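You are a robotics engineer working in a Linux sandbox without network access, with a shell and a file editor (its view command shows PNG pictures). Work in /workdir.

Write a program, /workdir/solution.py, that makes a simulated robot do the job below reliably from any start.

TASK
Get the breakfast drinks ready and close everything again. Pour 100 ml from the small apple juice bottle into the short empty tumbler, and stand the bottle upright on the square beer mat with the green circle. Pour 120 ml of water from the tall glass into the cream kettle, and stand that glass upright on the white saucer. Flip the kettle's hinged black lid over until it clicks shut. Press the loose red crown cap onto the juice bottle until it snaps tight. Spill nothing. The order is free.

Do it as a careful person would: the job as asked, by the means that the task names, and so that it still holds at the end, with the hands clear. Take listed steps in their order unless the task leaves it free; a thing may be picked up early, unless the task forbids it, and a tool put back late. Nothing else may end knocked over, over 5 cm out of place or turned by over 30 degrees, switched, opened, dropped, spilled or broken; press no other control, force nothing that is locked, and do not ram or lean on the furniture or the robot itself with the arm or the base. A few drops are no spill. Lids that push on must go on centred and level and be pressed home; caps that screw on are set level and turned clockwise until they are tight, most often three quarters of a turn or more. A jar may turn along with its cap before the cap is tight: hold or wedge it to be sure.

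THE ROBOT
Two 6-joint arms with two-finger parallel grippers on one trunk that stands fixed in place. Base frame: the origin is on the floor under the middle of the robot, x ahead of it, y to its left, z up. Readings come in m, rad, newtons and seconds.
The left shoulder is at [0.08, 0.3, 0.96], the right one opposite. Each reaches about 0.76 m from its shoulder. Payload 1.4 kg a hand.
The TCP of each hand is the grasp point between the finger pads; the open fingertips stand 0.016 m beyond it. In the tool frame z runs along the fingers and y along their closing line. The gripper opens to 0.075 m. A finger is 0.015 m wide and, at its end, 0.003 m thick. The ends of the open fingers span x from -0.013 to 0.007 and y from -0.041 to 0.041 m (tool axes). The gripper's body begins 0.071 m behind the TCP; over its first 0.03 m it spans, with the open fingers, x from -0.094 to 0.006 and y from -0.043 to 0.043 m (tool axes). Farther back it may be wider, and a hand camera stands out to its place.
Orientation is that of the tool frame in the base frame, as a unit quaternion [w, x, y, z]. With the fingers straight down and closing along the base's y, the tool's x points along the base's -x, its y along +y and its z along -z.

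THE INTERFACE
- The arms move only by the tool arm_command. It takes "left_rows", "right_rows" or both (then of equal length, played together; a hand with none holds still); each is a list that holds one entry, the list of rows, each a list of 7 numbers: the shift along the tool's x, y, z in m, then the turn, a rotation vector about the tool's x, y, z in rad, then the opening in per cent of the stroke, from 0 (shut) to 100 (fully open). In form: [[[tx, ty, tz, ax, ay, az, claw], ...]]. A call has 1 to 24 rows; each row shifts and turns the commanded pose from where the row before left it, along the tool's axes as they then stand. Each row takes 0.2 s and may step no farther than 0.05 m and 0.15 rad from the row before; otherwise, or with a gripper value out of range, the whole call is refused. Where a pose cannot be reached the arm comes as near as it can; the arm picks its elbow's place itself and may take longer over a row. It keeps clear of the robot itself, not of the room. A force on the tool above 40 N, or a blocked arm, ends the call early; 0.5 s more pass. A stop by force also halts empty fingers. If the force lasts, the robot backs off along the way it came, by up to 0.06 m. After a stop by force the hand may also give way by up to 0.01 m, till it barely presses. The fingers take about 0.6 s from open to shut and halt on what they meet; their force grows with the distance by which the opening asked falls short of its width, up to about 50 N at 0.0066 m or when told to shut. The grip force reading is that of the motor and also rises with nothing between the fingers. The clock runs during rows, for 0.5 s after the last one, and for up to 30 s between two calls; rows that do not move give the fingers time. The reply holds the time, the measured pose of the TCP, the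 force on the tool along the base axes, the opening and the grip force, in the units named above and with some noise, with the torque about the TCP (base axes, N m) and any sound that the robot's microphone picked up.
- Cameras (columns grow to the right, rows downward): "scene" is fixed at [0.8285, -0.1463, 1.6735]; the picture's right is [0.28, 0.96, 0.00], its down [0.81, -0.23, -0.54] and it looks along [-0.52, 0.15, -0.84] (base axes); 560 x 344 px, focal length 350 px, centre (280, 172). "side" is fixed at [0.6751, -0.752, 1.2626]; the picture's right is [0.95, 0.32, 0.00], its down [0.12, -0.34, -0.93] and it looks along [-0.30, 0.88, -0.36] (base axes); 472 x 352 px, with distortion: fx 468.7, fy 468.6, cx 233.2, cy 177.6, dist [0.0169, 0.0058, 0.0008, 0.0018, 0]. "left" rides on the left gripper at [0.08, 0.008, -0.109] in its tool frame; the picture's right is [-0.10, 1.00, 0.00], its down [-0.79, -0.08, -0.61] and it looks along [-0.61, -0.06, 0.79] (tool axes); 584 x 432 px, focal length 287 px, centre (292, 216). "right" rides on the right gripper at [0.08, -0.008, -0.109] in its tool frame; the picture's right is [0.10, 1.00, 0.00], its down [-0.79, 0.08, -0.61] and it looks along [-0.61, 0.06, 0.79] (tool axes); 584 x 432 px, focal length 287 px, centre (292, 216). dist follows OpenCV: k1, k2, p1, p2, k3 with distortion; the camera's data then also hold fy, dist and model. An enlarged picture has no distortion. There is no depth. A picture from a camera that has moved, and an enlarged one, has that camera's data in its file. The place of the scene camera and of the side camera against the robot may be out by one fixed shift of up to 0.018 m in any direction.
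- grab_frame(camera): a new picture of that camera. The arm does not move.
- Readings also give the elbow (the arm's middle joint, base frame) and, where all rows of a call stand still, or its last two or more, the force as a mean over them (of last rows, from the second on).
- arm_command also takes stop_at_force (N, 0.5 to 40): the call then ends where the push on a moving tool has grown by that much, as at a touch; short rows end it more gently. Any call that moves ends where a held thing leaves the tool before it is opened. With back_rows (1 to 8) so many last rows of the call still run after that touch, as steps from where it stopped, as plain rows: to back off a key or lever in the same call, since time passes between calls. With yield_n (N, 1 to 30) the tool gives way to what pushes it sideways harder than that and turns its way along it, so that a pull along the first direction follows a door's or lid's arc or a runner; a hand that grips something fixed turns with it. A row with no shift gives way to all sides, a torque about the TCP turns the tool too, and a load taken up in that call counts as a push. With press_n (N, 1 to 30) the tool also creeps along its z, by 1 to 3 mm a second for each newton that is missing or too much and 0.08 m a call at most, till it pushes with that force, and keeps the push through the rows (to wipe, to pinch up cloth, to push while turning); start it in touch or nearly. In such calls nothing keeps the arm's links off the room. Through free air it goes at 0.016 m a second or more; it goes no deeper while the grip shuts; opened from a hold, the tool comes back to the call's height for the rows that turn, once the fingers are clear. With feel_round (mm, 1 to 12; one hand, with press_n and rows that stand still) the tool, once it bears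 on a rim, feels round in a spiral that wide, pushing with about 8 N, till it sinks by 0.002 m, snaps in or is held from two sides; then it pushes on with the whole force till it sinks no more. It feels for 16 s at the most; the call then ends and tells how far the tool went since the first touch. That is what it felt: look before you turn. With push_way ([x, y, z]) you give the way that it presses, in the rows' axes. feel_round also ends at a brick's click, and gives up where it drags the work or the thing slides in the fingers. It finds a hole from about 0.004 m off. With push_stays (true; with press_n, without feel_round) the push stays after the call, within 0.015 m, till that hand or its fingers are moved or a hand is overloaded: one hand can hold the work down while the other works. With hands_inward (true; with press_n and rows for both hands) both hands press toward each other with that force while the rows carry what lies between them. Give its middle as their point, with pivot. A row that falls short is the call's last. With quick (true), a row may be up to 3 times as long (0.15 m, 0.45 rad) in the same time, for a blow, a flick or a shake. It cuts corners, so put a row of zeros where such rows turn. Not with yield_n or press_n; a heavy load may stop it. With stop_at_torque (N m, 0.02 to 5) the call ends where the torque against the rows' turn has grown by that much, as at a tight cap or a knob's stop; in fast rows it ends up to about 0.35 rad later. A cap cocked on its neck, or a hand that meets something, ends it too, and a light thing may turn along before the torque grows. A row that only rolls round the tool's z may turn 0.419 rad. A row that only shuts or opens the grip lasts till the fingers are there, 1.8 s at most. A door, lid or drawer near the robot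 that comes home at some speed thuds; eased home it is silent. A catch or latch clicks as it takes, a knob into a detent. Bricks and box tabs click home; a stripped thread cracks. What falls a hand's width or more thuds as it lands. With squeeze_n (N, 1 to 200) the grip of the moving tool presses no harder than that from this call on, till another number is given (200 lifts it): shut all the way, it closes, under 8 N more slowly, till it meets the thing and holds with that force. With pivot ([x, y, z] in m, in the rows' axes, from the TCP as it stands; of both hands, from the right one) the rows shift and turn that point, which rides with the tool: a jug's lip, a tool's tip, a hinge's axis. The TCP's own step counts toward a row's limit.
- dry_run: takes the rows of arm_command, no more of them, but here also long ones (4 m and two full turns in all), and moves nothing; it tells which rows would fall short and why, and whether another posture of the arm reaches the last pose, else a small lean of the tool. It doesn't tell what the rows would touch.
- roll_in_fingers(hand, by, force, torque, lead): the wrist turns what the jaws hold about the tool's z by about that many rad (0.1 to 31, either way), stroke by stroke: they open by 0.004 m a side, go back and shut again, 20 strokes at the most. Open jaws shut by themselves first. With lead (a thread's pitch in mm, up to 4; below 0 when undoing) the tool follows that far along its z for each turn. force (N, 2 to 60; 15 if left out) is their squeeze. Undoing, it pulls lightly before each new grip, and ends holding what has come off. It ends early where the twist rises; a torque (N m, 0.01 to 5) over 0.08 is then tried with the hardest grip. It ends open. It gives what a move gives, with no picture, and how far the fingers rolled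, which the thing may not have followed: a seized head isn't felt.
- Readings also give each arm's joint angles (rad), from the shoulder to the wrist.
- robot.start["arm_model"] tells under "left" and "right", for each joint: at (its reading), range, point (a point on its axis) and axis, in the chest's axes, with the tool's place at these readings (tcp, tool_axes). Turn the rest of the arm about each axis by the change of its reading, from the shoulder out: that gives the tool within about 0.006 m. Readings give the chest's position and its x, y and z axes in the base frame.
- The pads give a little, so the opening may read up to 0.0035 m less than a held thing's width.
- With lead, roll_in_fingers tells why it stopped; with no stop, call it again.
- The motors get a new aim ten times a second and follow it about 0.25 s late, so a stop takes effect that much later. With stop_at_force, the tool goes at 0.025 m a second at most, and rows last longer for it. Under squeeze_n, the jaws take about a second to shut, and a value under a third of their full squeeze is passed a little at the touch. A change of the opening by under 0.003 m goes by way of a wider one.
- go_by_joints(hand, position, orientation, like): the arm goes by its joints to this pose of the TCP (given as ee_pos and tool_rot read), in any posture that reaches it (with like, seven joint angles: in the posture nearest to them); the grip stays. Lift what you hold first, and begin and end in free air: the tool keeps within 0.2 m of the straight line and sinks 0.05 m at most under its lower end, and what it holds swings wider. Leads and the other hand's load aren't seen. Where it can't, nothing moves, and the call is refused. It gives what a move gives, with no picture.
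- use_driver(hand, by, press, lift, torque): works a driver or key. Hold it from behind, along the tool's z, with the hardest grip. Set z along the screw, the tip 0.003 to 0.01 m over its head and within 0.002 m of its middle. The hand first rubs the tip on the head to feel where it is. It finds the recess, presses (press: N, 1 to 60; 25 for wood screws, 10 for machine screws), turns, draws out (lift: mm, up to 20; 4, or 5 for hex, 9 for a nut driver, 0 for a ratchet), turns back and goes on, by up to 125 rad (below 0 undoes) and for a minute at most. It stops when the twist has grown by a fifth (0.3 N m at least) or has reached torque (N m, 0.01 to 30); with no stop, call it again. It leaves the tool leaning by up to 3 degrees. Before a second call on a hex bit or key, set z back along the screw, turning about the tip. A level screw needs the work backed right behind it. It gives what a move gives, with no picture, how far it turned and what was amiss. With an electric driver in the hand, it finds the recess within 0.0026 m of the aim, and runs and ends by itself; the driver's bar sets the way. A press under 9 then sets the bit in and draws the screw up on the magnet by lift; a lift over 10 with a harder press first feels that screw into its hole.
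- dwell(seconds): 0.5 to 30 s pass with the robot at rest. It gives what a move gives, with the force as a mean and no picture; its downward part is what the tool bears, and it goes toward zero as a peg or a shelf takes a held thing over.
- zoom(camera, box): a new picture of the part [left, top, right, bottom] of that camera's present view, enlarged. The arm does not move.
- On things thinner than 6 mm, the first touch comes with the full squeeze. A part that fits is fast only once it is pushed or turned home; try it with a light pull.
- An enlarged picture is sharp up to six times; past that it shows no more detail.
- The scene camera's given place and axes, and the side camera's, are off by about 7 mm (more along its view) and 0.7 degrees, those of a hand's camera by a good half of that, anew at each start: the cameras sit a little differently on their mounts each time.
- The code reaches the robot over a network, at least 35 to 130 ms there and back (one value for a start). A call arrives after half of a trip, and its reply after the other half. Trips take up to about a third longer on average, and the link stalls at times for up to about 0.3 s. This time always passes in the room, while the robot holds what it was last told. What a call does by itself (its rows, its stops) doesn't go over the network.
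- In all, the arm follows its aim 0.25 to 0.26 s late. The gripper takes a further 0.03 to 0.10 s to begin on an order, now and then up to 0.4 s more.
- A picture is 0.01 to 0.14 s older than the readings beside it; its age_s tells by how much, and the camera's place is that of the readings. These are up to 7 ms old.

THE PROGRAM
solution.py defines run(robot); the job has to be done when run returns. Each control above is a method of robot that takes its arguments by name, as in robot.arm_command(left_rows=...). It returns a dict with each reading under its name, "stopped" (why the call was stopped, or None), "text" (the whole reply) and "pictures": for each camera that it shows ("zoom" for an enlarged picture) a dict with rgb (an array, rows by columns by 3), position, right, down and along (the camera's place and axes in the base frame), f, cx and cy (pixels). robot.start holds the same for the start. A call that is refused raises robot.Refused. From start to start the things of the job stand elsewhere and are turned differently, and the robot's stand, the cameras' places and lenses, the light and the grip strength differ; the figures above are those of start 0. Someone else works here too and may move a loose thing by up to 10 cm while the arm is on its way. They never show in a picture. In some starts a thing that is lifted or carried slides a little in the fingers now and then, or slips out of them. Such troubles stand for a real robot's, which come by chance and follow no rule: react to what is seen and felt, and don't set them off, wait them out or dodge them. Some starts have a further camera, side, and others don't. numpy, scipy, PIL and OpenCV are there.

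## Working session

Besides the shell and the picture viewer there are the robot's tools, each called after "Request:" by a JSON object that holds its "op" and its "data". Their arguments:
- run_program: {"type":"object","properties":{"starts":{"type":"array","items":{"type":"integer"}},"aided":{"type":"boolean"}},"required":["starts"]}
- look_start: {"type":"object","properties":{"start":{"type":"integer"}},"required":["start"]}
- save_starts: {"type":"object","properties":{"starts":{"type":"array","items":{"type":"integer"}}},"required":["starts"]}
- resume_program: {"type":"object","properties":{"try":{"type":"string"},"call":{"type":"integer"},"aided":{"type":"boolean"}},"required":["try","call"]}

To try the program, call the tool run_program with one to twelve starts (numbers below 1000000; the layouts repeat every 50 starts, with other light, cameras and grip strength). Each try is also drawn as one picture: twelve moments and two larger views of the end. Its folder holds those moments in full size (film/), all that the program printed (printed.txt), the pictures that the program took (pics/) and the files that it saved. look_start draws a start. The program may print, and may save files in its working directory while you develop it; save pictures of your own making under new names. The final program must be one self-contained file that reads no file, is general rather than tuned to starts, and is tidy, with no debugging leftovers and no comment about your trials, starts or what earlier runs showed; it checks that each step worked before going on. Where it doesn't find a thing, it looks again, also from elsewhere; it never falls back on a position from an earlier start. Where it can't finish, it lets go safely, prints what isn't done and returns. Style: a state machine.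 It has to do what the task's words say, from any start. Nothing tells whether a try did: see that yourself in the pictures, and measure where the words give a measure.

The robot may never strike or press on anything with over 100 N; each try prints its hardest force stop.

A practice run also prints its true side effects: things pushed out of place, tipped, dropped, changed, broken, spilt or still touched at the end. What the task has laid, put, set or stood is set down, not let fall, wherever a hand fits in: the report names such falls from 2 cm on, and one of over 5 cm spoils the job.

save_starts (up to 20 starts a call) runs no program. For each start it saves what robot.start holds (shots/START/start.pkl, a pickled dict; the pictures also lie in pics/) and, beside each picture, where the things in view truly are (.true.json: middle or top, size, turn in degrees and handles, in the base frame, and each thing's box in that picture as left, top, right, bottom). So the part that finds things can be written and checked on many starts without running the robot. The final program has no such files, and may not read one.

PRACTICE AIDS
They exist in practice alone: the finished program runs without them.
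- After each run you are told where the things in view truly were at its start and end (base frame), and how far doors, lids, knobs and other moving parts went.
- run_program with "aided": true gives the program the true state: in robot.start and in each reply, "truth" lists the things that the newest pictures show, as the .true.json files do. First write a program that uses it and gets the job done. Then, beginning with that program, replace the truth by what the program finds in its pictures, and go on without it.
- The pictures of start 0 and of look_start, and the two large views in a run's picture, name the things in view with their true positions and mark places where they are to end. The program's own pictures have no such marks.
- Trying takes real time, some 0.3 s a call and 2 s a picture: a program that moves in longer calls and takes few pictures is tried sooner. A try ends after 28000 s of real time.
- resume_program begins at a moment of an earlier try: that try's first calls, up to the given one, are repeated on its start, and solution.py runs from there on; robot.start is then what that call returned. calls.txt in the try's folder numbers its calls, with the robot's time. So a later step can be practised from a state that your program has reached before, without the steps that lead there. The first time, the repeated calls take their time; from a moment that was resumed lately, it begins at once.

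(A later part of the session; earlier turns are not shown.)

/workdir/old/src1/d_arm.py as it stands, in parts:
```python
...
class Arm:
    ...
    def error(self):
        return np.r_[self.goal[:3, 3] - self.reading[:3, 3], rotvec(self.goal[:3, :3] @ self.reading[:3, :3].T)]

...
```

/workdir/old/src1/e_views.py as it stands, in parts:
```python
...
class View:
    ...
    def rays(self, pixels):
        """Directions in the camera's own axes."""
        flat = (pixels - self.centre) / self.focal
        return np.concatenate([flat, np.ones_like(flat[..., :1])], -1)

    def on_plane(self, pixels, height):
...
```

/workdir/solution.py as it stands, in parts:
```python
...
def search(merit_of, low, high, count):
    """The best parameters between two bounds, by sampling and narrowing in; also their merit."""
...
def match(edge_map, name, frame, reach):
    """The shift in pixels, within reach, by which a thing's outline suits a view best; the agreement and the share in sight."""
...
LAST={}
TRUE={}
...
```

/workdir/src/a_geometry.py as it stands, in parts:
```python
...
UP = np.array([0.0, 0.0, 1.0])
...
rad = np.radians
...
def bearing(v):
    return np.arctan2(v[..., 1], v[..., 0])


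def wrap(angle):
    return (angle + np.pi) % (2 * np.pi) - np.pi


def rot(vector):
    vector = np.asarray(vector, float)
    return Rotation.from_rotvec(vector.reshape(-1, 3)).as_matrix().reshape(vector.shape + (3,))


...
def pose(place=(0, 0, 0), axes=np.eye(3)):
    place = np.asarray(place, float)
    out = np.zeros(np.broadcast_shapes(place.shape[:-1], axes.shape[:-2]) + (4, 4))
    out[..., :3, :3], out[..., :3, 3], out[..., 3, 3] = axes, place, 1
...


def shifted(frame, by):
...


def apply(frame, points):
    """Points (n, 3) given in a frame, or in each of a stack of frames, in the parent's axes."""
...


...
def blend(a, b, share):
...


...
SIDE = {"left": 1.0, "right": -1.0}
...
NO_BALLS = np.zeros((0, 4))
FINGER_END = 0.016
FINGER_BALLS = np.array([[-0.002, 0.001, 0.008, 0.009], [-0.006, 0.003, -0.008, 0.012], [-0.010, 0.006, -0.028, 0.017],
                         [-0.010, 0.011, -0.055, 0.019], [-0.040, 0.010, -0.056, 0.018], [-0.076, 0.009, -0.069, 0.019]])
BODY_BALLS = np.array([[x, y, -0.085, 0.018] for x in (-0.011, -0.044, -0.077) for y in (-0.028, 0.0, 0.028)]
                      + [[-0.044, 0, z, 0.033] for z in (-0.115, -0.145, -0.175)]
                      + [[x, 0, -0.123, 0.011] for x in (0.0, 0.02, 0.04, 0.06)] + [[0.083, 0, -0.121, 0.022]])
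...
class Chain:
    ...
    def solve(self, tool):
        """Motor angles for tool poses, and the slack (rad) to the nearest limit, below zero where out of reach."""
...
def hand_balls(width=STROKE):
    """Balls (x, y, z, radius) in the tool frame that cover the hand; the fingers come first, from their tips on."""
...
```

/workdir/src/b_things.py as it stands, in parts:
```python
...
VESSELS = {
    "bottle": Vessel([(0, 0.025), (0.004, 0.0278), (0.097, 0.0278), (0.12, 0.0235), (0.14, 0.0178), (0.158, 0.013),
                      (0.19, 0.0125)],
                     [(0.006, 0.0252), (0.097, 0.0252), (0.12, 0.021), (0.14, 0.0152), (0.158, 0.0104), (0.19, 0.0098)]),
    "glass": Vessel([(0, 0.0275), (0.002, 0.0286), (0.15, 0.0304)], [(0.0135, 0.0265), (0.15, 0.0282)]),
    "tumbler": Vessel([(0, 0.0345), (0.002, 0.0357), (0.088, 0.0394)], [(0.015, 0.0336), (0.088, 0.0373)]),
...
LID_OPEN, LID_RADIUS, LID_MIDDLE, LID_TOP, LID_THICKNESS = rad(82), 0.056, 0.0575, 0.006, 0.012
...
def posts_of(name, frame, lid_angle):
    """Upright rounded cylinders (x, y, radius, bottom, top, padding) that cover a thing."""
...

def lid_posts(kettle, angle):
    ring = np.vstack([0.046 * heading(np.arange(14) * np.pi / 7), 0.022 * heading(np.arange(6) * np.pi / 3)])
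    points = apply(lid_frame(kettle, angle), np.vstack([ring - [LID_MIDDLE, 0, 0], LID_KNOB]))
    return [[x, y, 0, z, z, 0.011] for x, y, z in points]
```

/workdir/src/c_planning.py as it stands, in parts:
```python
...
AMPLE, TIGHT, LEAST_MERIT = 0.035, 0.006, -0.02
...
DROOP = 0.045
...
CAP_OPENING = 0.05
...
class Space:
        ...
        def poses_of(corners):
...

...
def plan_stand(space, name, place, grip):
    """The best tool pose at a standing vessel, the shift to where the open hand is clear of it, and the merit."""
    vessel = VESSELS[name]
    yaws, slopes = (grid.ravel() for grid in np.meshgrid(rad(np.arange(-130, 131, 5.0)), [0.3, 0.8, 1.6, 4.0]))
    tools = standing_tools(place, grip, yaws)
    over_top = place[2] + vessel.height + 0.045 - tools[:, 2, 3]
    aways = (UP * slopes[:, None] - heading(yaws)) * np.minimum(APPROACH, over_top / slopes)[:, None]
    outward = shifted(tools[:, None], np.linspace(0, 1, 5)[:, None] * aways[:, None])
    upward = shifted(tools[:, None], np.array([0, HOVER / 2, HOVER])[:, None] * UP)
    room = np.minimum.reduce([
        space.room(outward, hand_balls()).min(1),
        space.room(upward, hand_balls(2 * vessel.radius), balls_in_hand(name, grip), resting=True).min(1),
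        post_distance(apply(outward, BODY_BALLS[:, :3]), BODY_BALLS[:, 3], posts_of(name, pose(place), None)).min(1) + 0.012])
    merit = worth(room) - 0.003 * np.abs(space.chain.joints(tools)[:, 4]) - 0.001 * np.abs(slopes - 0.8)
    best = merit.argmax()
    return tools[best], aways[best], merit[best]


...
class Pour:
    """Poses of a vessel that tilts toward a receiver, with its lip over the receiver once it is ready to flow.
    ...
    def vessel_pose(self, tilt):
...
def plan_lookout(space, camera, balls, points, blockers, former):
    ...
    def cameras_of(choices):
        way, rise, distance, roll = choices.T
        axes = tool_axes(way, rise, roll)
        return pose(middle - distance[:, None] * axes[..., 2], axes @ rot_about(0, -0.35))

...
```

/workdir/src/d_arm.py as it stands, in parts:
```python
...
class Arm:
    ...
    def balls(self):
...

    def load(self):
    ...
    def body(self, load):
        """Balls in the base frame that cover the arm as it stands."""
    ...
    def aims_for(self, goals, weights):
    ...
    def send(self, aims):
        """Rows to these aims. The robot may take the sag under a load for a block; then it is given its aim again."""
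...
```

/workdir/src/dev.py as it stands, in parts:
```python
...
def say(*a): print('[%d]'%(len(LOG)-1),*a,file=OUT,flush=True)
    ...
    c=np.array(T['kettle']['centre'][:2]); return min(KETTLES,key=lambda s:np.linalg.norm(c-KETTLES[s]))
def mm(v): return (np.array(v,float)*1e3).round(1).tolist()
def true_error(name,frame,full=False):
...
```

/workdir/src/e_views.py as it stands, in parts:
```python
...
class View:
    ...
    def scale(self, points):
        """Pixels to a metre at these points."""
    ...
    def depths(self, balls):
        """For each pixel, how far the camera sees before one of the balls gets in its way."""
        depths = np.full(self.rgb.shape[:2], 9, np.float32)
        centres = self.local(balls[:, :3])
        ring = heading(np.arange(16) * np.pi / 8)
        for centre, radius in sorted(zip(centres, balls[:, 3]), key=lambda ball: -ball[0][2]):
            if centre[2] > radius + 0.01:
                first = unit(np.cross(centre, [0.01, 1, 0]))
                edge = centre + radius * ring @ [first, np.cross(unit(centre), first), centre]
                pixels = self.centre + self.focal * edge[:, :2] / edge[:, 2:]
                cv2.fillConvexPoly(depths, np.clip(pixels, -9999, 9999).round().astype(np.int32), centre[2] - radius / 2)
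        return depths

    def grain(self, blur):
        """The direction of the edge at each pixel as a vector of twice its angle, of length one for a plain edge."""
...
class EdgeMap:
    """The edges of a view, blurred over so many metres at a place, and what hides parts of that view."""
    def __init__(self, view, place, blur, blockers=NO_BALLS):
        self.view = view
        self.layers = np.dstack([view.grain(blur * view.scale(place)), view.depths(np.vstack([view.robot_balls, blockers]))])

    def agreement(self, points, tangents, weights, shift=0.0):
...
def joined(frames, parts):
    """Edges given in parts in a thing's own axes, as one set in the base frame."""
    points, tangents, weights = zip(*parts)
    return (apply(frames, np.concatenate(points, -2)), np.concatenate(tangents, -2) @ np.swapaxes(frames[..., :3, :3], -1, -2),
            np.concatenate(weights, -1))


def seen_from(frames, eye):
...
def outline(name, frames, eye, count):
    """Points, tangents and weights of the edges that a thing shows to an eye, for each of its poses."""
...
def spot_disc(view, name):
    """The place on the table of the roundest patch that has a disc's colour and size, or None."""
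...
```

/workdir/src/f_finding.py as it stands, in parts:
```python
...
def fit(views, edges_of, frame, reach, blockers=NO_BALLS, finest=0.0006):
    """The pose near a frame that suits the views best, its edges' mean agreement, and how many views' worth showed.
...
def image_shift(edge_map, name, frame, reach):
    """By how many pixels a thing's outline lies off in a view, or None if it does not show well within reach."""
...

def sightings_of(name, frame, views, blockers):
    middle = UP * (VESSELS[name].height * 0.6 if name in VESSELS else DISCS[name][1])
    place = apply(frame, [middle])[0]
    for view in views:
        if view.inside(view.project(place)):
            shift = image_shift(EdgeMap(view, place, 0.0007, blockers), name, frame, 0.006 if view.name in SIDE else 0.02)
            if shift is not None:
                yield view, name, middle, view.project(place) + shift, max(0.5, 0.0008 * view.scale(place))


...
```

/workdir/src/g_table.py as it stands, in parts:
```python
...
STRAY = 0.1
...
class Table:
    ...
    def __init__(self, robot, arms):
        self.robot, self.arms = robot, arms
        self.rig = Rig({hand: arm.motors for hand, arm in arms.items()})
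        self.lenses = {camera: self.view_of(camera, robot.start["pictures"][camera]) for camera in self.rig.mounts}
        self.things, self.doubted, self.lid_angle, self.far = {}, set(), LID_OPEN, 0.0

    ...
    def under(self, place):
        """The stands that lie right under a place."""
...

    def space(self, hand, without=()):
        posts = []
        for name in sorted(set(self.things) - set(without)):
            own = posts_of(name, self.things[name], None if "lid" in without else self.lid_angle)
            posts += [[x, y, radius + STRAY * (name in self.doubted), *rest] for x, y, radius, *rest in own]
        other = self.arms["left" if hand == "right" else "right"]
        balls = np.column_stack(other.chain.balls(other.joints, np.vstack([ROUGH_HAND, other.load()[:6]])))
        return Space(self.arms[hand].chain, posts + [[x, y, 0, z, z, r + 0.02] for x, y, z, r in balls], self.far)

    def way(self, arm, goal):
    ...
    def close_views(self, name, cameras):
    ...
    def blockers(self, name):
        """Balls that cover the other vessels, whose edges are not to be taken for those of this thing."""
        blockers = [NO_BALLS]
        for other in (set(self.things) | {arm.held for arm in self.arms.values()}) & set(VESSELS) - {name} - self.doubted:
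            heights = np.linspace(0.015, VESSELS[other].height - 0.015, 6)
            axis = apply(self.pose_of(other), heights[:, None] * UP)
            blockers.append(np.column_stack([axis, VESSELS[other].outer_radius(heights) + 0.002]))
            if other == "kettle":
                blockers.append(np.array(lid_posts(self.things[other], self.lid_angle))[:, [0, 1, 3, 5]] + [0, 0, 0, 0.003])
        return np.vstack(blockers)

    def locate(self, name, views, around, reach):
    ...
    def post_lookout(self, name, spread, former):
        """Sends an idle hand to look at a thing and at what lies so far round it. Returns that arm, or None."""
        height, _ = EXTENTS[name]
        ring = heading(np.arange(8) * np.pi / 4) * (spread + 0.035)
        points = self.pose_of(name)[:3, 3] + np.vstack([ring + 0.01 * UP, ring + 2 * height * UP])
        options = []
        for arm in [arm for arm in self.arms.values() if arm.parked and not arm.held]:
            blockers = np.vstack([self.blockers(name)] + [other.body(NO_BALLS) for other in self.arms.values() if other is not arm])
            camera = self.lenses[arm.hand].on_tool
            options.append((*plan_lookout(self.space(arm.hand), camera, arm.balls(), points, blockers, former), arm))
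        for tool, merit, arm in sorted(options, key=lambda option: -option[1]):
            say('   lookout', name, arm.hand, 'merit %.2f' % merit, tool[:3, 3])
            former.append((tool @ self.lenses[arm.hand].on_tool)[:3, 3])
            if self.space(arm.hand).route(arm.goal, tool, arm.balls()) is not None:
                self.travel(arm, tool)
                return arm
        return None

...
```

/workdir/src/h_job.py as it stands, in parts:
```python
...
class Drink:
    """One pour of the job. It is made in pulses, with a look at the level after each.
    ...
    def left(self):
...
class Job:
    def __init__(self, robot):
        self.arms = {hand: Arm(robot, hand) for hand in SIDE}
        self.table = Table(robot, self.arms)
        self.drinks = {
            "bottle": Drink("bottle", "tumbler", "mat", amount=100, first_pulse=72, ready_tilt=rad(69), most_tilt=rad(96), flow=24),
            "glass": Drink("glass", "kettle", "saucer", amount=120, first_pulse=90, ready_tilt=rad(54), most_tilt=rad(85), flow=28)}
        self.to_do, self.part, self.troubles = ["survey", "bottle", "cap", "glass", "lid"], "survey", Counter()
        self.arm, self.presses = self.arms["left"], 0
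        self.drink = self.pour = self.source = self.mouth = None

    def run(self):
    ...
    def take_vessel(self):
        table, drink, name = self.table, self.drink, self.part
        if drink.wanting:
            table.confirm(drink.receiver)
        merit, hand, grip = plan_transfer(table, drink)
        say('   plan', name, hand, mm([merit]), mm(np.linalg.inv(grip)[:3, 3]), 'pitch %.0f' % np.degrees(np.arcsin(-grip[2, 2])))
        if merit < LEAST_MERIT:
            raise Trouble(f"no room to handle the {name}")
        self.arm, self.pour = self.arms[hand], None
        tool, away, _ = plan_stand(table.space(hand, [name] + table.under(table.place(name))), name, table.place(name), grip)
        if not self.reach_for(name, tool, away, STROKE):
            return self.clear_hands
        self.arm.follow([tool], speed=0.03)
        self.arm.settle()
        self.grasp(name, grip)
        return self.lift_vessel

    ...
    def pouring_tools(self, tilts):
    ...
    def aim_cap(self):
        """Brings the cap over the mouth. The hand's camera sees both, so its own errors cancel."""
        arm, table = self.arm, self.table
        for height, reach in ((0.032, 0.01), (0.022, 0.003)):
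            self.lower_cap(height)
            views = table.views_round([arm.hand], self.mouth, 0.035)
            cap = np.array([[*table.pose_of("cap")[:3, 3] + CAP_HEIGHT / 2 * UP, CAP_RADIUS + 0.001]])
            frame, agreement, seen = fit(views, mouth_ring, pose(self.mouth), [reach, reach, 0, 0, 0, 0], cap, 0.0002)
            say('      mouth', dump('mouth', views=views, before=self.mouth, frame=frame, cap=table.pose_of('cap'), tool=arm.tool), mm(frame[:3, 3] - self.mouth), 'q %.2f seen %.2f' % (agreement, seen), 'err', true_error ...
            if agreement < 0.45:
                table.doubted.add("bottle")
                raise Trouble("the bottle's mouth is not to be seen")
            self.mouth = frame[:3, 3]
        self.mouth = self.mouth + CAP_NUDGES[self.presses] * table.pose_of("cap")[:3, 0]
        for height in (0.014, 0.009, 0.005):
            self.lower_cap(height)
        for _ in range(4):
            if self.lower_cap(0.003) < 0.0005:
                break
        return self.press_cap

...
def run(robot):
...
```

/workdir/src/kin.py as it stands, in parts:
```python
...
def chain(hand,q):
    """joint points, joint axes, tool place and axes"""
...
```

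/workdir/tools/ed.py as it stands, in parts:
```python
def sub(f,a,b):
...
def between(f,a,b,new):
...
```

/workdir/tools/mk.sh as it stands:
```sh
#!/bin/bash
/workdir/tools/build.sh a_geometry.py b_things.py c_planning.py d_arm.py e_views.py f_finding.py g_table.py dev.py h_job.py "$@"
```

```bash
cd /workdir; cat > tools/final.py <<'E'
# builds the stripped solution.py from src and lists long lines and unused names
import re,ast,sys,collections
parts='a_geometry b_things c_planning d_arm e_views f_finding g_table h_job'.split()
text=''.join(open('/workdir/src/%s.py'%p).read() for p in parts)
lines=[l for l in text.split('\n') if not re.match(r'\s*(say\(|robot = Rec\(robot\))',l)]
text='\n'.join(lines); tree=ast.parse(text)
assert not re.search(r'\b(say|dump|mm|true_error|LAST|TRUE|truth)\b',text)
open(sys.argv[1] if len(sys.argv)>1 else '/workdir/solution.py','w').write(text)
for i,l in enumerate(lines,1):
    if len(l)>120: print('LONG',i,len(l),l.strip()[:60])
words=collections.Counter(re.findall(r'[A-Za-z_]\w*',text))
for n in ast.walk(tree):
    names=[]
    if isinstance(n,(ast.FunctionDef,ast.ClassDef)): names=[n.name]
    elif isinstance(n,ast.Name) and isinstance(n.ctx,ast.Store): names=[n.id]
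    elif isinstance(n,ast.Attribute) and isinstance(n.ctx,ast.Store): names=[n.attr]
    for w in names:
        if words[w]==1 and w not in ('run','_'): print('UNUSED',w,n.lineno)
    if isinstance(n,ast.FunctionDef):
        st={x.id for x in ast.walk(n) if isinstance(x,ast.Name) and isinstance(x.ctx,ast.Store)}|{a.arg for a in n.args.args}
        ld={x.id for x in ast.walk(n) if isinstance(x,ast.Name) and isinstance(x.ctx,ast.Load)}
        for w in st-ld-{'_','self'}: print('UNUSED LOCAL',w,n.name)
print(len(lines),'lines')
E
python3 tools/final.py /tmp/final.py | awk '/^LONG/{n++; s=s" "$2":"$3; next}{print}END{print n,s}'
```

```text
UNUSED wrap 33
UNUSED LOCAL roll merit_of
UNUSED LOCAL row aims_for
UNUSED LOCAL merit post_lookout
UNUSED LOCAL seen aim_cap
1894 lines
46  113:121 252:121 290:122 400:121 455:126 464:130 519:130 537:126 545:135 556:121 593:123 621:123 645:121 740:130 773:128 836:127 852:121 877:125 904:127 990:121 1012:122 1068:128 1086:121 1087:134 1096:122 1110:124 1211:122 1213:124 1261:122 1266:124 1287:125 1317:132 1366:121 1380:124 1387:136 1483:132 1484:132 1546:121 1548:125 1556:128 1621:125 1670:122 1676:131 1685:129 1745:123 1806:121
```

```bash
cd /workdir; for f in a_geometry b_things c_planning d_arm e_views f_finding g_table h_job; do awk -v f=$f 'length($0)>120 && $0 !~ /^ *say\(/ {print substr(f,1,1) NR "|" $0}' src/$f.py; done
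```

```text
a113|                         [-0.010, 0.011, -0.055, 0.019], [-0.040, 0.010, -0.056, 0.018], [-0.076, 0.009, -0.069, 0.019]])
b70|                     [(0.006, 0.0252), (0.097, 0.0252), (0.12, 0.021), (0.14, 0.0152), (0.158, 0.0104), (0.19, 0.0098)]),
b108|        spans = [(0.014, 0.04, 0.19), (0.014, 0.03, 0.197), (0.014, 0.03, 0.197), (0.019, 0.16, 0.196), (0.022, 0, 0.035)]
c100|        for poses in (poses_of(path) for path in paths if self.chain.solve(np.array(path[1:-1] or [goal]))[1].min() > 0):
c155|        post_distance(apply(outward, BODY_BALLS[:, :3]), BODY_BALLS[:, 3], posts_of(name, pose(place), None)).min(1) + 0.012])
c164|    room = space.room(shifted(tools[:, None], np.array([0, 0.025, 0.05])[:, None] * UP), hand_balls(CAP_OPENING), reaching_down=6)
c219|    ahead, aside, above = np.moveaxis((apply(np.linalg.inv(grip), balls[:, :3]) - lips[:, None]) @ np.swapaxes(axes, 1, 2), -1, 0)
c237|        room[good] = (space.room(shifted(tools[good], -DROOP * drooping[:, None] * UP), balls, load) + 0.02 * drooping).min(1)
c245|    return Pour(drink, place, *search(merit_of, [-np.pi, rad(-130), 0.015, -leeway, -0.8], [np.pi, rad(130), 0.18, leeway, 0.8], 4000))
c256|            ends = [plan_stand(table.space(hand, [name] + table.under(place)), name, place, grip)[2] for place in places]
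c293|        on_lid = np.minimum(LID_RADIUS - np.hypot(reach - LID_MIDDLE, aside), np.hypot(reach + LID_KNOB[0], aside) - 0.008)
c321|        return 60 * np.minimum(room - AMPLE, 0) - 2 * hidden - glare - repeated - 0.7 * np.abs(rise - 0.8) - 0.5 * distance
d21|    """goal and tool: where the tool should be and where it truly is; aim and reading: the same as the robot has them."""
d116|        reply = self.robot.go_by_joints(hand=self.hand, position=aim[:3, 3].tolist(), orientation=[w, x, y, z], like=self.posture)
d149|            self.send(self.aims_for(blend(path[index], path[index + 1], at - index), first + (last - first) * done / marks[-1]))
e30|        rays = np.concatenate([(pixels - self.centre) / self.focal, np.ones_like(pixels[..., :1])], -1) @ self.camera[:3, :3].T
e46|                cv2.fillConvexPoly(depths, np.clip(pixels, -9999, 9999).round().astype(np.int32), centre[2] - radius / 2)
e71|        self.layers = np.dstack([view.grain(blur * view.scale(place)), view.depths(np.vstack([view.robot_balls, blockers]))])
e98|    return (apply(frames, np.concatenate(points, -2)), np.concatenate(tangents, -2) @ np.swapaxes(frames[..., :3, :3], -1, -2),
f14|    """The true arms and camera mounts; the values tell in standard deviations how they differ from the reported ones."""
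f36|    """The rig and the things' poses that explain the sightings best, and the share of the sightings that they do explain.
f92|    """The shift in pixels, within reach, by which a thing's outline suits a view best; the agreement and the share in sight."""
f110|    """The summed agreement and share in sight of a thing's outline, where each view may be off by its camera's error."""
f111|    return sum((np.array(match(EdgeMap(view, frame[:3, 3], 0.0007, blockers), name, frame, 0.008 if view.name in SIDE else 0.005)[1:])
f120|            shift = image_shift(EdgeMap(view, place, 0.0007, blockers), name, frame, 0.006 if view.name in SIDE else 0.02)
f134|    near, all_round = bearing(seen_from(frame, view.camera[:3, 3])) + np.linspace(-1.4, 1.4, 32), np.arange(48) * np.pi / 24
g65|        """Takes a hand near a thing, with a halt before it could hit the thing had that strayed. Tells whether it has."""
g67|        posts = [[x, y, radius + STRAY, *rest] for x, y, radius, *rest in posts_of(name, self.things[name], self.lid_angle)]
g115|        for other in (set(self.things) | {arm.held for arm in self.arms.values()}) & set(VESSELS) - {name} - self.doubted:
g120|                blockers.append(np.array(lid_posts(self.things[other], self.lid_angle))[:, [0, 1, 3, 5]] + [0, 0, 0, 0.003])
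g142|            spots = [(view, place) for view, place in ((view, spot_disc(view, name)) for view in views) if place is not None]
g173|            blockers = np.vstack([self.blockers(name)] + [other.body(NO_BALLS) for other in self.arms.values() if other is not arm])
g225|        """The millilitres in a vessel, or None if unreadable; least and most: how many looks join the scene camera's."""
g239|        """Looks whether an upright vessel has swung or slid in the fingers; the arm's own error only shifts the picture."""
g246|            edges, edge_map = outline(name, arm.tool @ grips, view.camera[:3, 3], 48), EdgeMap(view, place, 0.0008, self.blockers(name))
h90|            "bottle": Drink("bottle", "tumbler", "mat", amount=100, first_pulse=72, ready_tilt=rad(69), most_tilt=rad(96), flow=24),
h91|            "glass": Drink("glass", "kettle", "saucer", amount=120, first_pulse=90, ready_tilt=rad(54), most_tilt=rad(85), flow=28)}
h156|        """Takes the next part that can be done; one that keeps giving trouble waits for the others, then is given up."""
h158|        awaited = [part for part in self.to_do if part in hopeful or part not in self.drinks or not self.drinks[part].pulses]
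h166|        """Brings the open hand nearly to a grip on a thing, looking at it before and after. Tells whether it is still there."""
h236|        tool, away, _ = plan_stand(table.space(hand, [name] + table.under(table.place(name))), name, table.place(name), grip)
h287|            drink.pulse = np.arccos((self.pour.vessel_pose(drink.pulse) @ np.linalg.inv(former_grip) @ arm.grip)[:, 2, 2])
h293|        for tool in self.pouring_tools(np.linspace(raised, drink.start_tilt, round((drink.start_tilt - raised) / rad(4)) + 1)[1:]):
h305|        """How much has been poured, or None: juice as it stands in the tumbler; water, in the opaque kettle, by what is left."""
h368|        frame, agreement, _ = table.locate("cap", table.close_views("cap", [arm.hand]), table.place("cap"), (0.012, 0.012))
h432|        """Presses harder and harder till the cap snaps. If it met the mouth at another height than thought, it was aimed
```

```bash
cd /workdir; cp -r src old/src_046; python3 - <<'E'
exec(open('tools/ed.py').read())
A,B,C,D,Ev,F,G,H='a_geometry.py b_things.py c_planning.py d_arm.py e_views.py f_finding.py g_table.py h_job.py'.split()
between(A,'def wrap(','def rot(','')
sub('dev.py','def mm(v):','def wrap(a): return (a+np.pi)%(2*np.pi)-np.pi\ndef mm(v):')
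between(A,'FINGER_BALLS = ','BODY_BALLS = ','''FINGER_BALLS = np.array([[-0.002, 0.001, 0.008, 0.009], [-0.006, 0.003, -0.008, 0.012],
                         [-0.010, 0.006, -0.028, 0.017], [-0.010, 0.011, -0.055, 0.019],
                         [-0.040, 0.010, -0.056, 0.018], [-0.076, 0.009, -0.069, 0.019]])
''')
sub(B,'(0.14, 0.0152), (0.158, 0.0104), (0.19, 0.0098)]),','(0.14, 0.0152), (0.158, 0.0104),\n                      (0.19, 0.0098)]),')
sub(B,'(0.019, 0.16, 0.196), (0.022, 0, 0.035)]','(0.019, 0.16, 0.196),\n                 (0.022, 0, 0.035)]')
sub(C,'''        for poses in (poses_of(path) for path in paths if self.chain.solve(np.array(path[1:-1] or [goal]))[1].min() > 0):
''','''        reachable = (path for path in paths if self.chain.solve(np.array(path[1:-1] or [goal]))[1].min() > 0)
        for poses in map(poses_of, reachable):
''')
sub(C,'''    room = np.minimum.reduce([
        space.room(outward''','''    own_posts = posts_of(name, pose(place), None)
    room = np.minimum.reduce([
        space.room(outward''')
sub(C,'BODY_BALLS[:, 3], posts_of(name, pose(place), None)).min(1)','BODY_BALLS[:, 3], own_posts).min(1)')
sub(C,'''    room = space.room(shifted(tools[:, None], np.array([0, 0.025, 0.05])[:, None] * UP), hand_balls(CAP_OPENING), reaching_down=6)
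''','''    upward = shifted(tools[:, None], np.array([0, 0.025, 0.05])[:, None] * UP)
    room = space.room(upward, hand_balls(CAP_OPENING), reaching_down=6)
''')
sub(C,'''    ahead, aside, above = np.moveaxis((apply(np.linalg.inv(grip), balls[:, :3]) - lips[:, None]) @ np.swapaxes(axes, 1, 2), -1, 0)
''','''    from_lips = apply(np.linalg.inv(grip), balls[:, :3]) - lips[:, None]
    ahead, aside, above = np.moveaxis(from_lips @ np.swapaxes(axes, 1, 2), -1, 0)
''')
sub(C,'''        room[good] = (space.room(shifted(tools[good], -DROOP * drooping[:, None] * UP), balls, load) + 0.02 * drooping).min(1)
''','''        drooped = shifted(tools[good], -DROOP * drooping[:, None] * UP)
        room[good] = (space.room(drooped, balls, load) + 0.02 * drooping).min(1)
''')
sub(C,'''    return Pour(drink, place, *search(merit_of, [-np.pi, rad(-130), 0.015, -leeway, -0.8], [np.pi, rad(130), 0.18, leeway, 0.8], 4000))
''','''    low, high = [-np.pi, rad(-130), 0.015, -leeway, -0.8], [np.pi, rad(130), 0.18, leeway, 0.8]
    return Pour(drink, place, *search(merit_of, low, high, 4000))
''')
sub(C,'''name, place, grip)[2] for place in places]''','''name, place, grip)[2]
                    for place in places]''')
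sub(C,'''np.hypot(reach - LID_MIDDLE, aside), np.hypot(reach''','''np.hypot(reach - LID_MIDDLE, aside),
                            np.hypot(reach''')
sub(C,'''        return 60 * np.minimum(room - AMPLE, 0) - 2 * hidden - glare - repeated - 0.7 * np.abs(rise - 0.8) - 0.5 * distance
''','''        return (60 * np.minimum(room - AMPLE, 0) - 2 * hidden - glare - repeated
                - 0.7 * np.abs(rise - 0.8) - 0.5 * distance)
''')
sub(C,'''        way, rise, distance, roll = choices.T
        glare''','''        way, rise, distance, _ = choices.T
        glare''')
sub(D,'''    """goal and tool: where the tool should be and where it truly is; aim and reading: the same as the robot has them."""
''','''    """One arm with its gripper.

    goal and tool: where the tool should be and where it truly is; aim and reading: the same as the robot has them.
    """
''')
sub(D,'''position=aim[:3, 3].tolist(), orientation=[w, x, y, z], like=self.posture)''','''position=aim[:3, 3].tolist(), orientation=[w, x, y, z],
                                        like=self.posture)''')
sub(D,'''            self.send(self.aims_for(blend(path[index], path[index + 1], at - index), first + (last - first) * done / marks[-1]))
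''','''            goals = blend(path[index], path[index + 1], at - index)
            self.send(self.aims_for(goals, first + (last - first) * done / marks[-1]))
''')
sub(Ev,'''        rays = np.concatenate([(pixels - self.centre) / self.focal, np.ones_like(pixels[..., :1])], -1) @ self.camera[:3, :3].T
''','''        flat = (pixels - self.centre) / self.focal
        rays = np.concatenate([flat, np.ones_like(flat[..., :1])], -1) @ self.camera[:3, :3].T
''')
sub(Ev,'''                pixels = self.centre + self.focal * edge[:, :2] / edge[:, 2:]
                cv2.fillConvexPoly(depths, np.clip(pixels, -9999, 9999).round()''','''                pixels = np.clip(self.centre + self.focal * edge[:, :2] / edge[:, 2:], -9999, 9999)
                cv2.fillConvexPoly(depths, pixels.round()''')
sub(Ev,'''        self.view = view
        self.layers = np.dstack([view.grain(blur * view.scale(place)), view.depths(np.vstack([view.robot_balls, blockers]))])
''','''        depths = view.depths(np.vstack([view.robot_balls, blockers]))
        self.view, self.layers = view, np.dstack([view.grain(blur * view.scale(place)), depths])
''')
sub(Ev,'''    points, tangents, weights = zip(*parts)
    return (apply(frames, np.concatenate(points, -2)), np.concatenate(tangents, -2) @ np.swapaxes(frames[..., :3, :3], -1, -2),
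            np.concatenate(weights, -1))
''','''    points, tangents, weights = (np.concatenate(arrays, axis) for arrays, axis in zip(zip(*parts), (-2, -2, -1)))
    return apply(frames, points), tangents @ np.swapaxes(frames[..., :3, :3], -1, -2), weights
''')
sub(F,'the values tell in standard deviations how they differ from the reported ones','the values tell, in standard deviations, how far they are off')
sub(F,"The rig and the things' poses that explain the sightings best, and the share of the sightings that they do explain.","The rig and the things' poses that explain the sightings best, and the share of these that they do explain.")
sub(F,"The shift in pixels, within reach, by which a thing's outline suits a view best; the agreement and the share in sight.","The shift in pixels by which a thing's outline suits a view best; its agreement and its share in sight.")
between(F,'''    """The summed agreement and share in sight of a thing's outline, where''','def sightings_of(','''    """The summed agreement and share in sight of a thing's outline; each view may be off by its camera's error."""
    total = np.zeros(2)
    for view in views:
        edge_map = EdgeMap(view, frame[:3, 3], 0.0007, blockers)
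        total += match(edge_map, name, frame, 0.008 if view.name in SIDE else 0.005)[1:]
    return total


''')
sub(F,'''            shift = image_shift(EdgeMap(view, place, 0.0007, blockers), name, frame, 0.006 if view.name in SIDE else 0.02)
''','''            reach = 0.006 if view.name in SIDE else 0.02
            shift = image_shift(EdgeMap(view, place, 0.0007, blockers), name, frame, reach)
''')
sub(F,'''    near, all_round = bearing(seen_from(frame, view.camera[:3, 3])) + np.linspace(-1.4, 1.4, 32), np.arange(48) * np.pi / 24
''','''    near = bearing(seen_from(frame, view.camera[:3, 3])) + np.linspace(-1.4, 1.4, 32)
    all_round = np.arange(48) * np.pi / 24
''')
sub(G,'''        """Takes a hand near a thing, with a halt before it could hit the thing had that strayed. Tells whether it has."""
        path = self.way(arm, goal)
        posts = [[x, y, radius + STRAY, *rest] for x, y, radius, *rest in posts_of(name, self.things[name], self.lid_angle)]
''','''        """Takes a hand near a thing and tells whether that has been moved; it looks first from where it is safe."""
        path, posts = self.way(arm, goal), widened(posts_of(name, self.things[name], self.lid_angle), STRAY)
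''')
sub(G,'''            posts += [[x, y, radius + STRAY * (name in self.doubted), *rest] for x, y, radius, *rest in own]
''','''            posts += widened(own, STRAY * (name in self.doubted))
''')
sub(B,'def lid_posts(','''def widened(posts, by):
    return [[x, y, radius + by, *rest] for x, y, radius, *rest in posts]


def lid_posts(''')
sub(G,'''        blockers = [NO_BALLS]
        for other in (set(self.things) | {arm.held for arm in self.arms.values()}) & set(VESSELS) - {name} - self.doubted:
''','''        blockers, known = [NO_BALLS], set(self.things) | {arm.held for arm in self.arms.values()}
        for other in sorted(known & set(VESSELS) - {name} - self.doubted):
''')
sub(G,'''                blockers.append(np.array(lid_posts(self.things[other], self.lid_angle))[:, [0, 1, 3, 5]] + [0, 0, 0, 0.003])
''','''                lid = lid_posts(self.things[other], self.lid_angle)
                blockers.append([[x, y, z, padding + 0.003] for x, y, _, z, _, padding in lid])
''')
sub(G,'''            spots = [(view, place) for view, place in ((view, spot_disc(view, name)) for view in views) if place is not None]
''','''            spots = [(view, spot_disc(view, name)) for view in views]
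            spots = [(view, place) for view, place in spots if place is not None]
''')
sub(G,'''            blockers = np.vstack([self.blockers(name)] + [other.body(NO_BALLS) for other in self.arms.values() if other is not arm])
            camera = self.lenses[arm.hand].on_tool
''','''            blockers = np.vstack([self.blockers(name), self.other_arm(arm.hand).body(NO_BALLS)])
            camera = self.lenses[arm.hand].on_tool
''')
sub(G,'''        other = self.arms["left" if hand == "right" else "right"]
''','''        other = self.other_arm(hand)
''')
sub(G,'''    def space(self, hand, without=()):''','''    def other_arm(self, hand):
        return self.arms["left" if hand == "right" else "right"]

    def space(self, hand, without=()):''')
sub(G,'''        for tool, merit, arm in sorted(options, key=lambda option: -option[1]):
            say('   lookout', name, arm.hand, 'merit %.2f' % merit, tool[:3, 3])''','''        for tool, _, arm in sorted(options, key=lambda option: -option[1]):
            say('   lookout', name, arm.hand, 'merit %.2f' % _, tool[:3, 3])''')
sub(G,"The millilitres in a vessel, or None if unreadable; least and most: how many looks join the scene camera's.","The millilitres in a vessel, or None. Least and most: how many looks by a hand join the scene camera's.")
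sub(G,"Looks whether an upright vessel has swung or slid in the fingers; the arm's own error only shifts the picture.","Looks whether an upright vessel has swung or slid in the fingers; an error of the arm only shifts it.")
sub(G,'''            edges, edge_map = outline(name, arm.tool @ grips, view.camera[:3, 3], 48), EdgeMap(view, place, 0.0008, self.blockers(name))
''','''            edges = outline(name, arm.tool @ grips, view.camera[:3, 3], 48)
            edge_map = EdgeMap(view, place, 0.0008, self.blockers(name))
''')
between(H,'            "bottle": Drink(','        self.to_do, self.part','''            "bottle": Drink("bottle", "tumbler", "mat", amount=100, first_pulse=72, flow=24,
                            ready_tilt=rad(69), most_tilt=rad(96)),
            "glass": Drink("glass", "kettle", "saucer", amount=120, first_pulse=90, flow=28,
                           ready_tilt=rad(54), most_tilt=rad(85))}
''')
sub(H,"Takes the next part that can be done; one that keeps giving trouble waits for the others, then is given up.","Takes the next part that can be done; a troublesome one waits for the others, and at last is given up.")
sub(H,'''        awaited = [part for part in self.to_do if part in hopeful or part not in self.drinks or not self.drinks[part].pulses]
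''','''        begun = [name for name, drink in self.drinks.items() if drink.pulses]
        awaited = [part for part in self.to_do if part in hopeful or part not in begun]
''')
sub(H,"Brings the open hand nearly to a grip on a thing, looking at it before and after. Tells whether it is still there.","Brings the open hand nearly to a grip on a thing, with looks on the way. Tells whether it is still there.")
sub(H,'''        self.arm, self.pour = self.arms[hand], None
        tool, away, _ = plan_stand(table.space(hand, [name] + table.under(table.place(name))), name, table.place(name), grip)
''','''        self.arm, self.pour, place = self.arms[hand], None, table.place(name)
        tool, away, _ = plan_stand(table.space(hand, [name] + table.under(place)), name, place, grip)
''')
sub(H,'''            drink.pulse = np.arccos((self.pour.vessel_pose(drink.pulse) @ np.linalg.inv(former_grip) @ arm.grip)[:, 2, 2])
''','''            true_poses = self.pour.vessel_pose(drink.pulse) @ np.linalg.inv(former_grip) @ arm.grip
            drink.pulse = np.arccos(true_poses[:, 2, 2])
''')
sub(H,'''        for tool in self.pouring_tools(np.linspace(raised, drink.start_tilt, round((drink.start_tilt - raised) / rad(4)) + 1)[1:]):
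''','''        steps = round((drink.start_tilt - raised) / rad(4))
        for tool in self.pouring_tools(np.linspace(raised, drink.start_tilt, steps + 1)[1:]):
''')
sub(H,"How much has been poured, or None: juice as it stands in the tumbler; water, in the opaque kettle, by what is left.","How much has been poured, or None: juice as it stands in the tumbler, water by what the glass has left.")
sub(H,'''        frame, agreement, _ = table.locate("cap", table.close_views("cap", [arm.hand]), table.place("cap"), (0.012, 0.012))
''','''        views = table.close_views("cap", [arm.hand])
        frame, agreement, _ = table.locate("cap", views, table.place("cap"), (0.012, 0.012))
''')
sub(H,'''        """Presses harder and harder till the cap snaps. If it met the mouth at another height than thought, it was aimed
        amiss; then it is pressed only lightly, and aimed anew with that height."""
''','''        """Presses harder and harder till the cap snaps.

        If it met the mouth at another height than thought, it may have been aimed amiss; then it is pressed less
        hard, and aimed anew with that height.
        """
''')
sub(H,'frame, agreement, seen = fit(views, mouth_ring','frame, agreement, _ = fit(views, mouth_ring')
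sub(H,"'q %.2f seen %.2f' % (agreement, seen), 'err', true_error('bottle', frame)","'q %.2f' % agreement, 'err', true_error('bottle', frame)")
sub(A,'import re\n','''"""Gets the breakfast drinks ready: pours juice and water, stands the vessels on their stands, shuts lid and cap.

The hands' cameras and the scene camera survey the table and are calibrated on what they see. Each pour is made in
pulses, with the level read from pictures in between. The job itself is the state machine at the end of this file.
"""

import re
''')
E
cat > tools/replay.py <<'E'
# replay.py RUN [solution]: replays a recorded try offline with another build and compares the calls
import sys,os,tempfile,types
sys.path.insert(0,'/workdir/tools')
from runio import load
import numpy as np
from PIL import Image
L=load(sys.argv[1]); src=open(sys.argv[2] if len(sys.argv)>2 else '/workdir/solution.py').read(); os.chdir(tempfile.mkdtemp())
def rep(i):
    r=dict(L[i][2]); r['pictures']={c:dict(p,rgb=np.array(Image.open(p['file']).convert('RGB'))) for c,p in r['pictures'].items()}; return r
def same(a,b):
    if isinstance(a,dict): return a.keys()==b.keys() and all(same(a[k],b[k]) for k in a)
    if isinstance(a,str): return a==b
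    return np.shape(a)==np.shape(b) and np.allclose(a,b,atol=1e-6)
class Replay:
    class Refused(Exception): pass
    def __init__(s): s.start=rep(0); s.i=0
    def __getattr__(s,name):
        def f(**kw):
            s.i+=1
            if L[s.i][0]!=name or not same(kw,L[s.i][1]): print('DIFFERS at',s.i,name,L[s.i][0]); os._exit(1)
            return rep(s.i)
        return f
M=types.ModuleType('solution'); sys.modules['solution']=M
exec(compile(src,'solution','exec'),vars(M)); R=Replay(); M.run(R); print('same',R.i,'of',len(L)-1)
E
python3 tools/final.py /tmp/final.py; tools/mk.sh stray.py; (OMP_NUM_THREADS=1 python3 tools/replay.py 046_start57 & OMP_NUM_THREADS=1 python3 tools/replay.py 046_start60; wait)
```

```text
UNUSED LOCAL row aims_for
1936 lines
Trouble with the bottle: no room to pour into the tumbler
All done.
Poured 103 ml of 100 ml into the tumbler.
Poured 121 ml of 120 ml into the kettle.
same 392 of 392
Trouble with the cap: no room to handle the cap
All done.
Poured 100 ml of 100 ml into the tumbler.
Poured 124 ml of 120 ml into the kettle.
same 384 of 384
```

```bash
cd /workdir; tools/mk.sh
```

```text
(no output)
```

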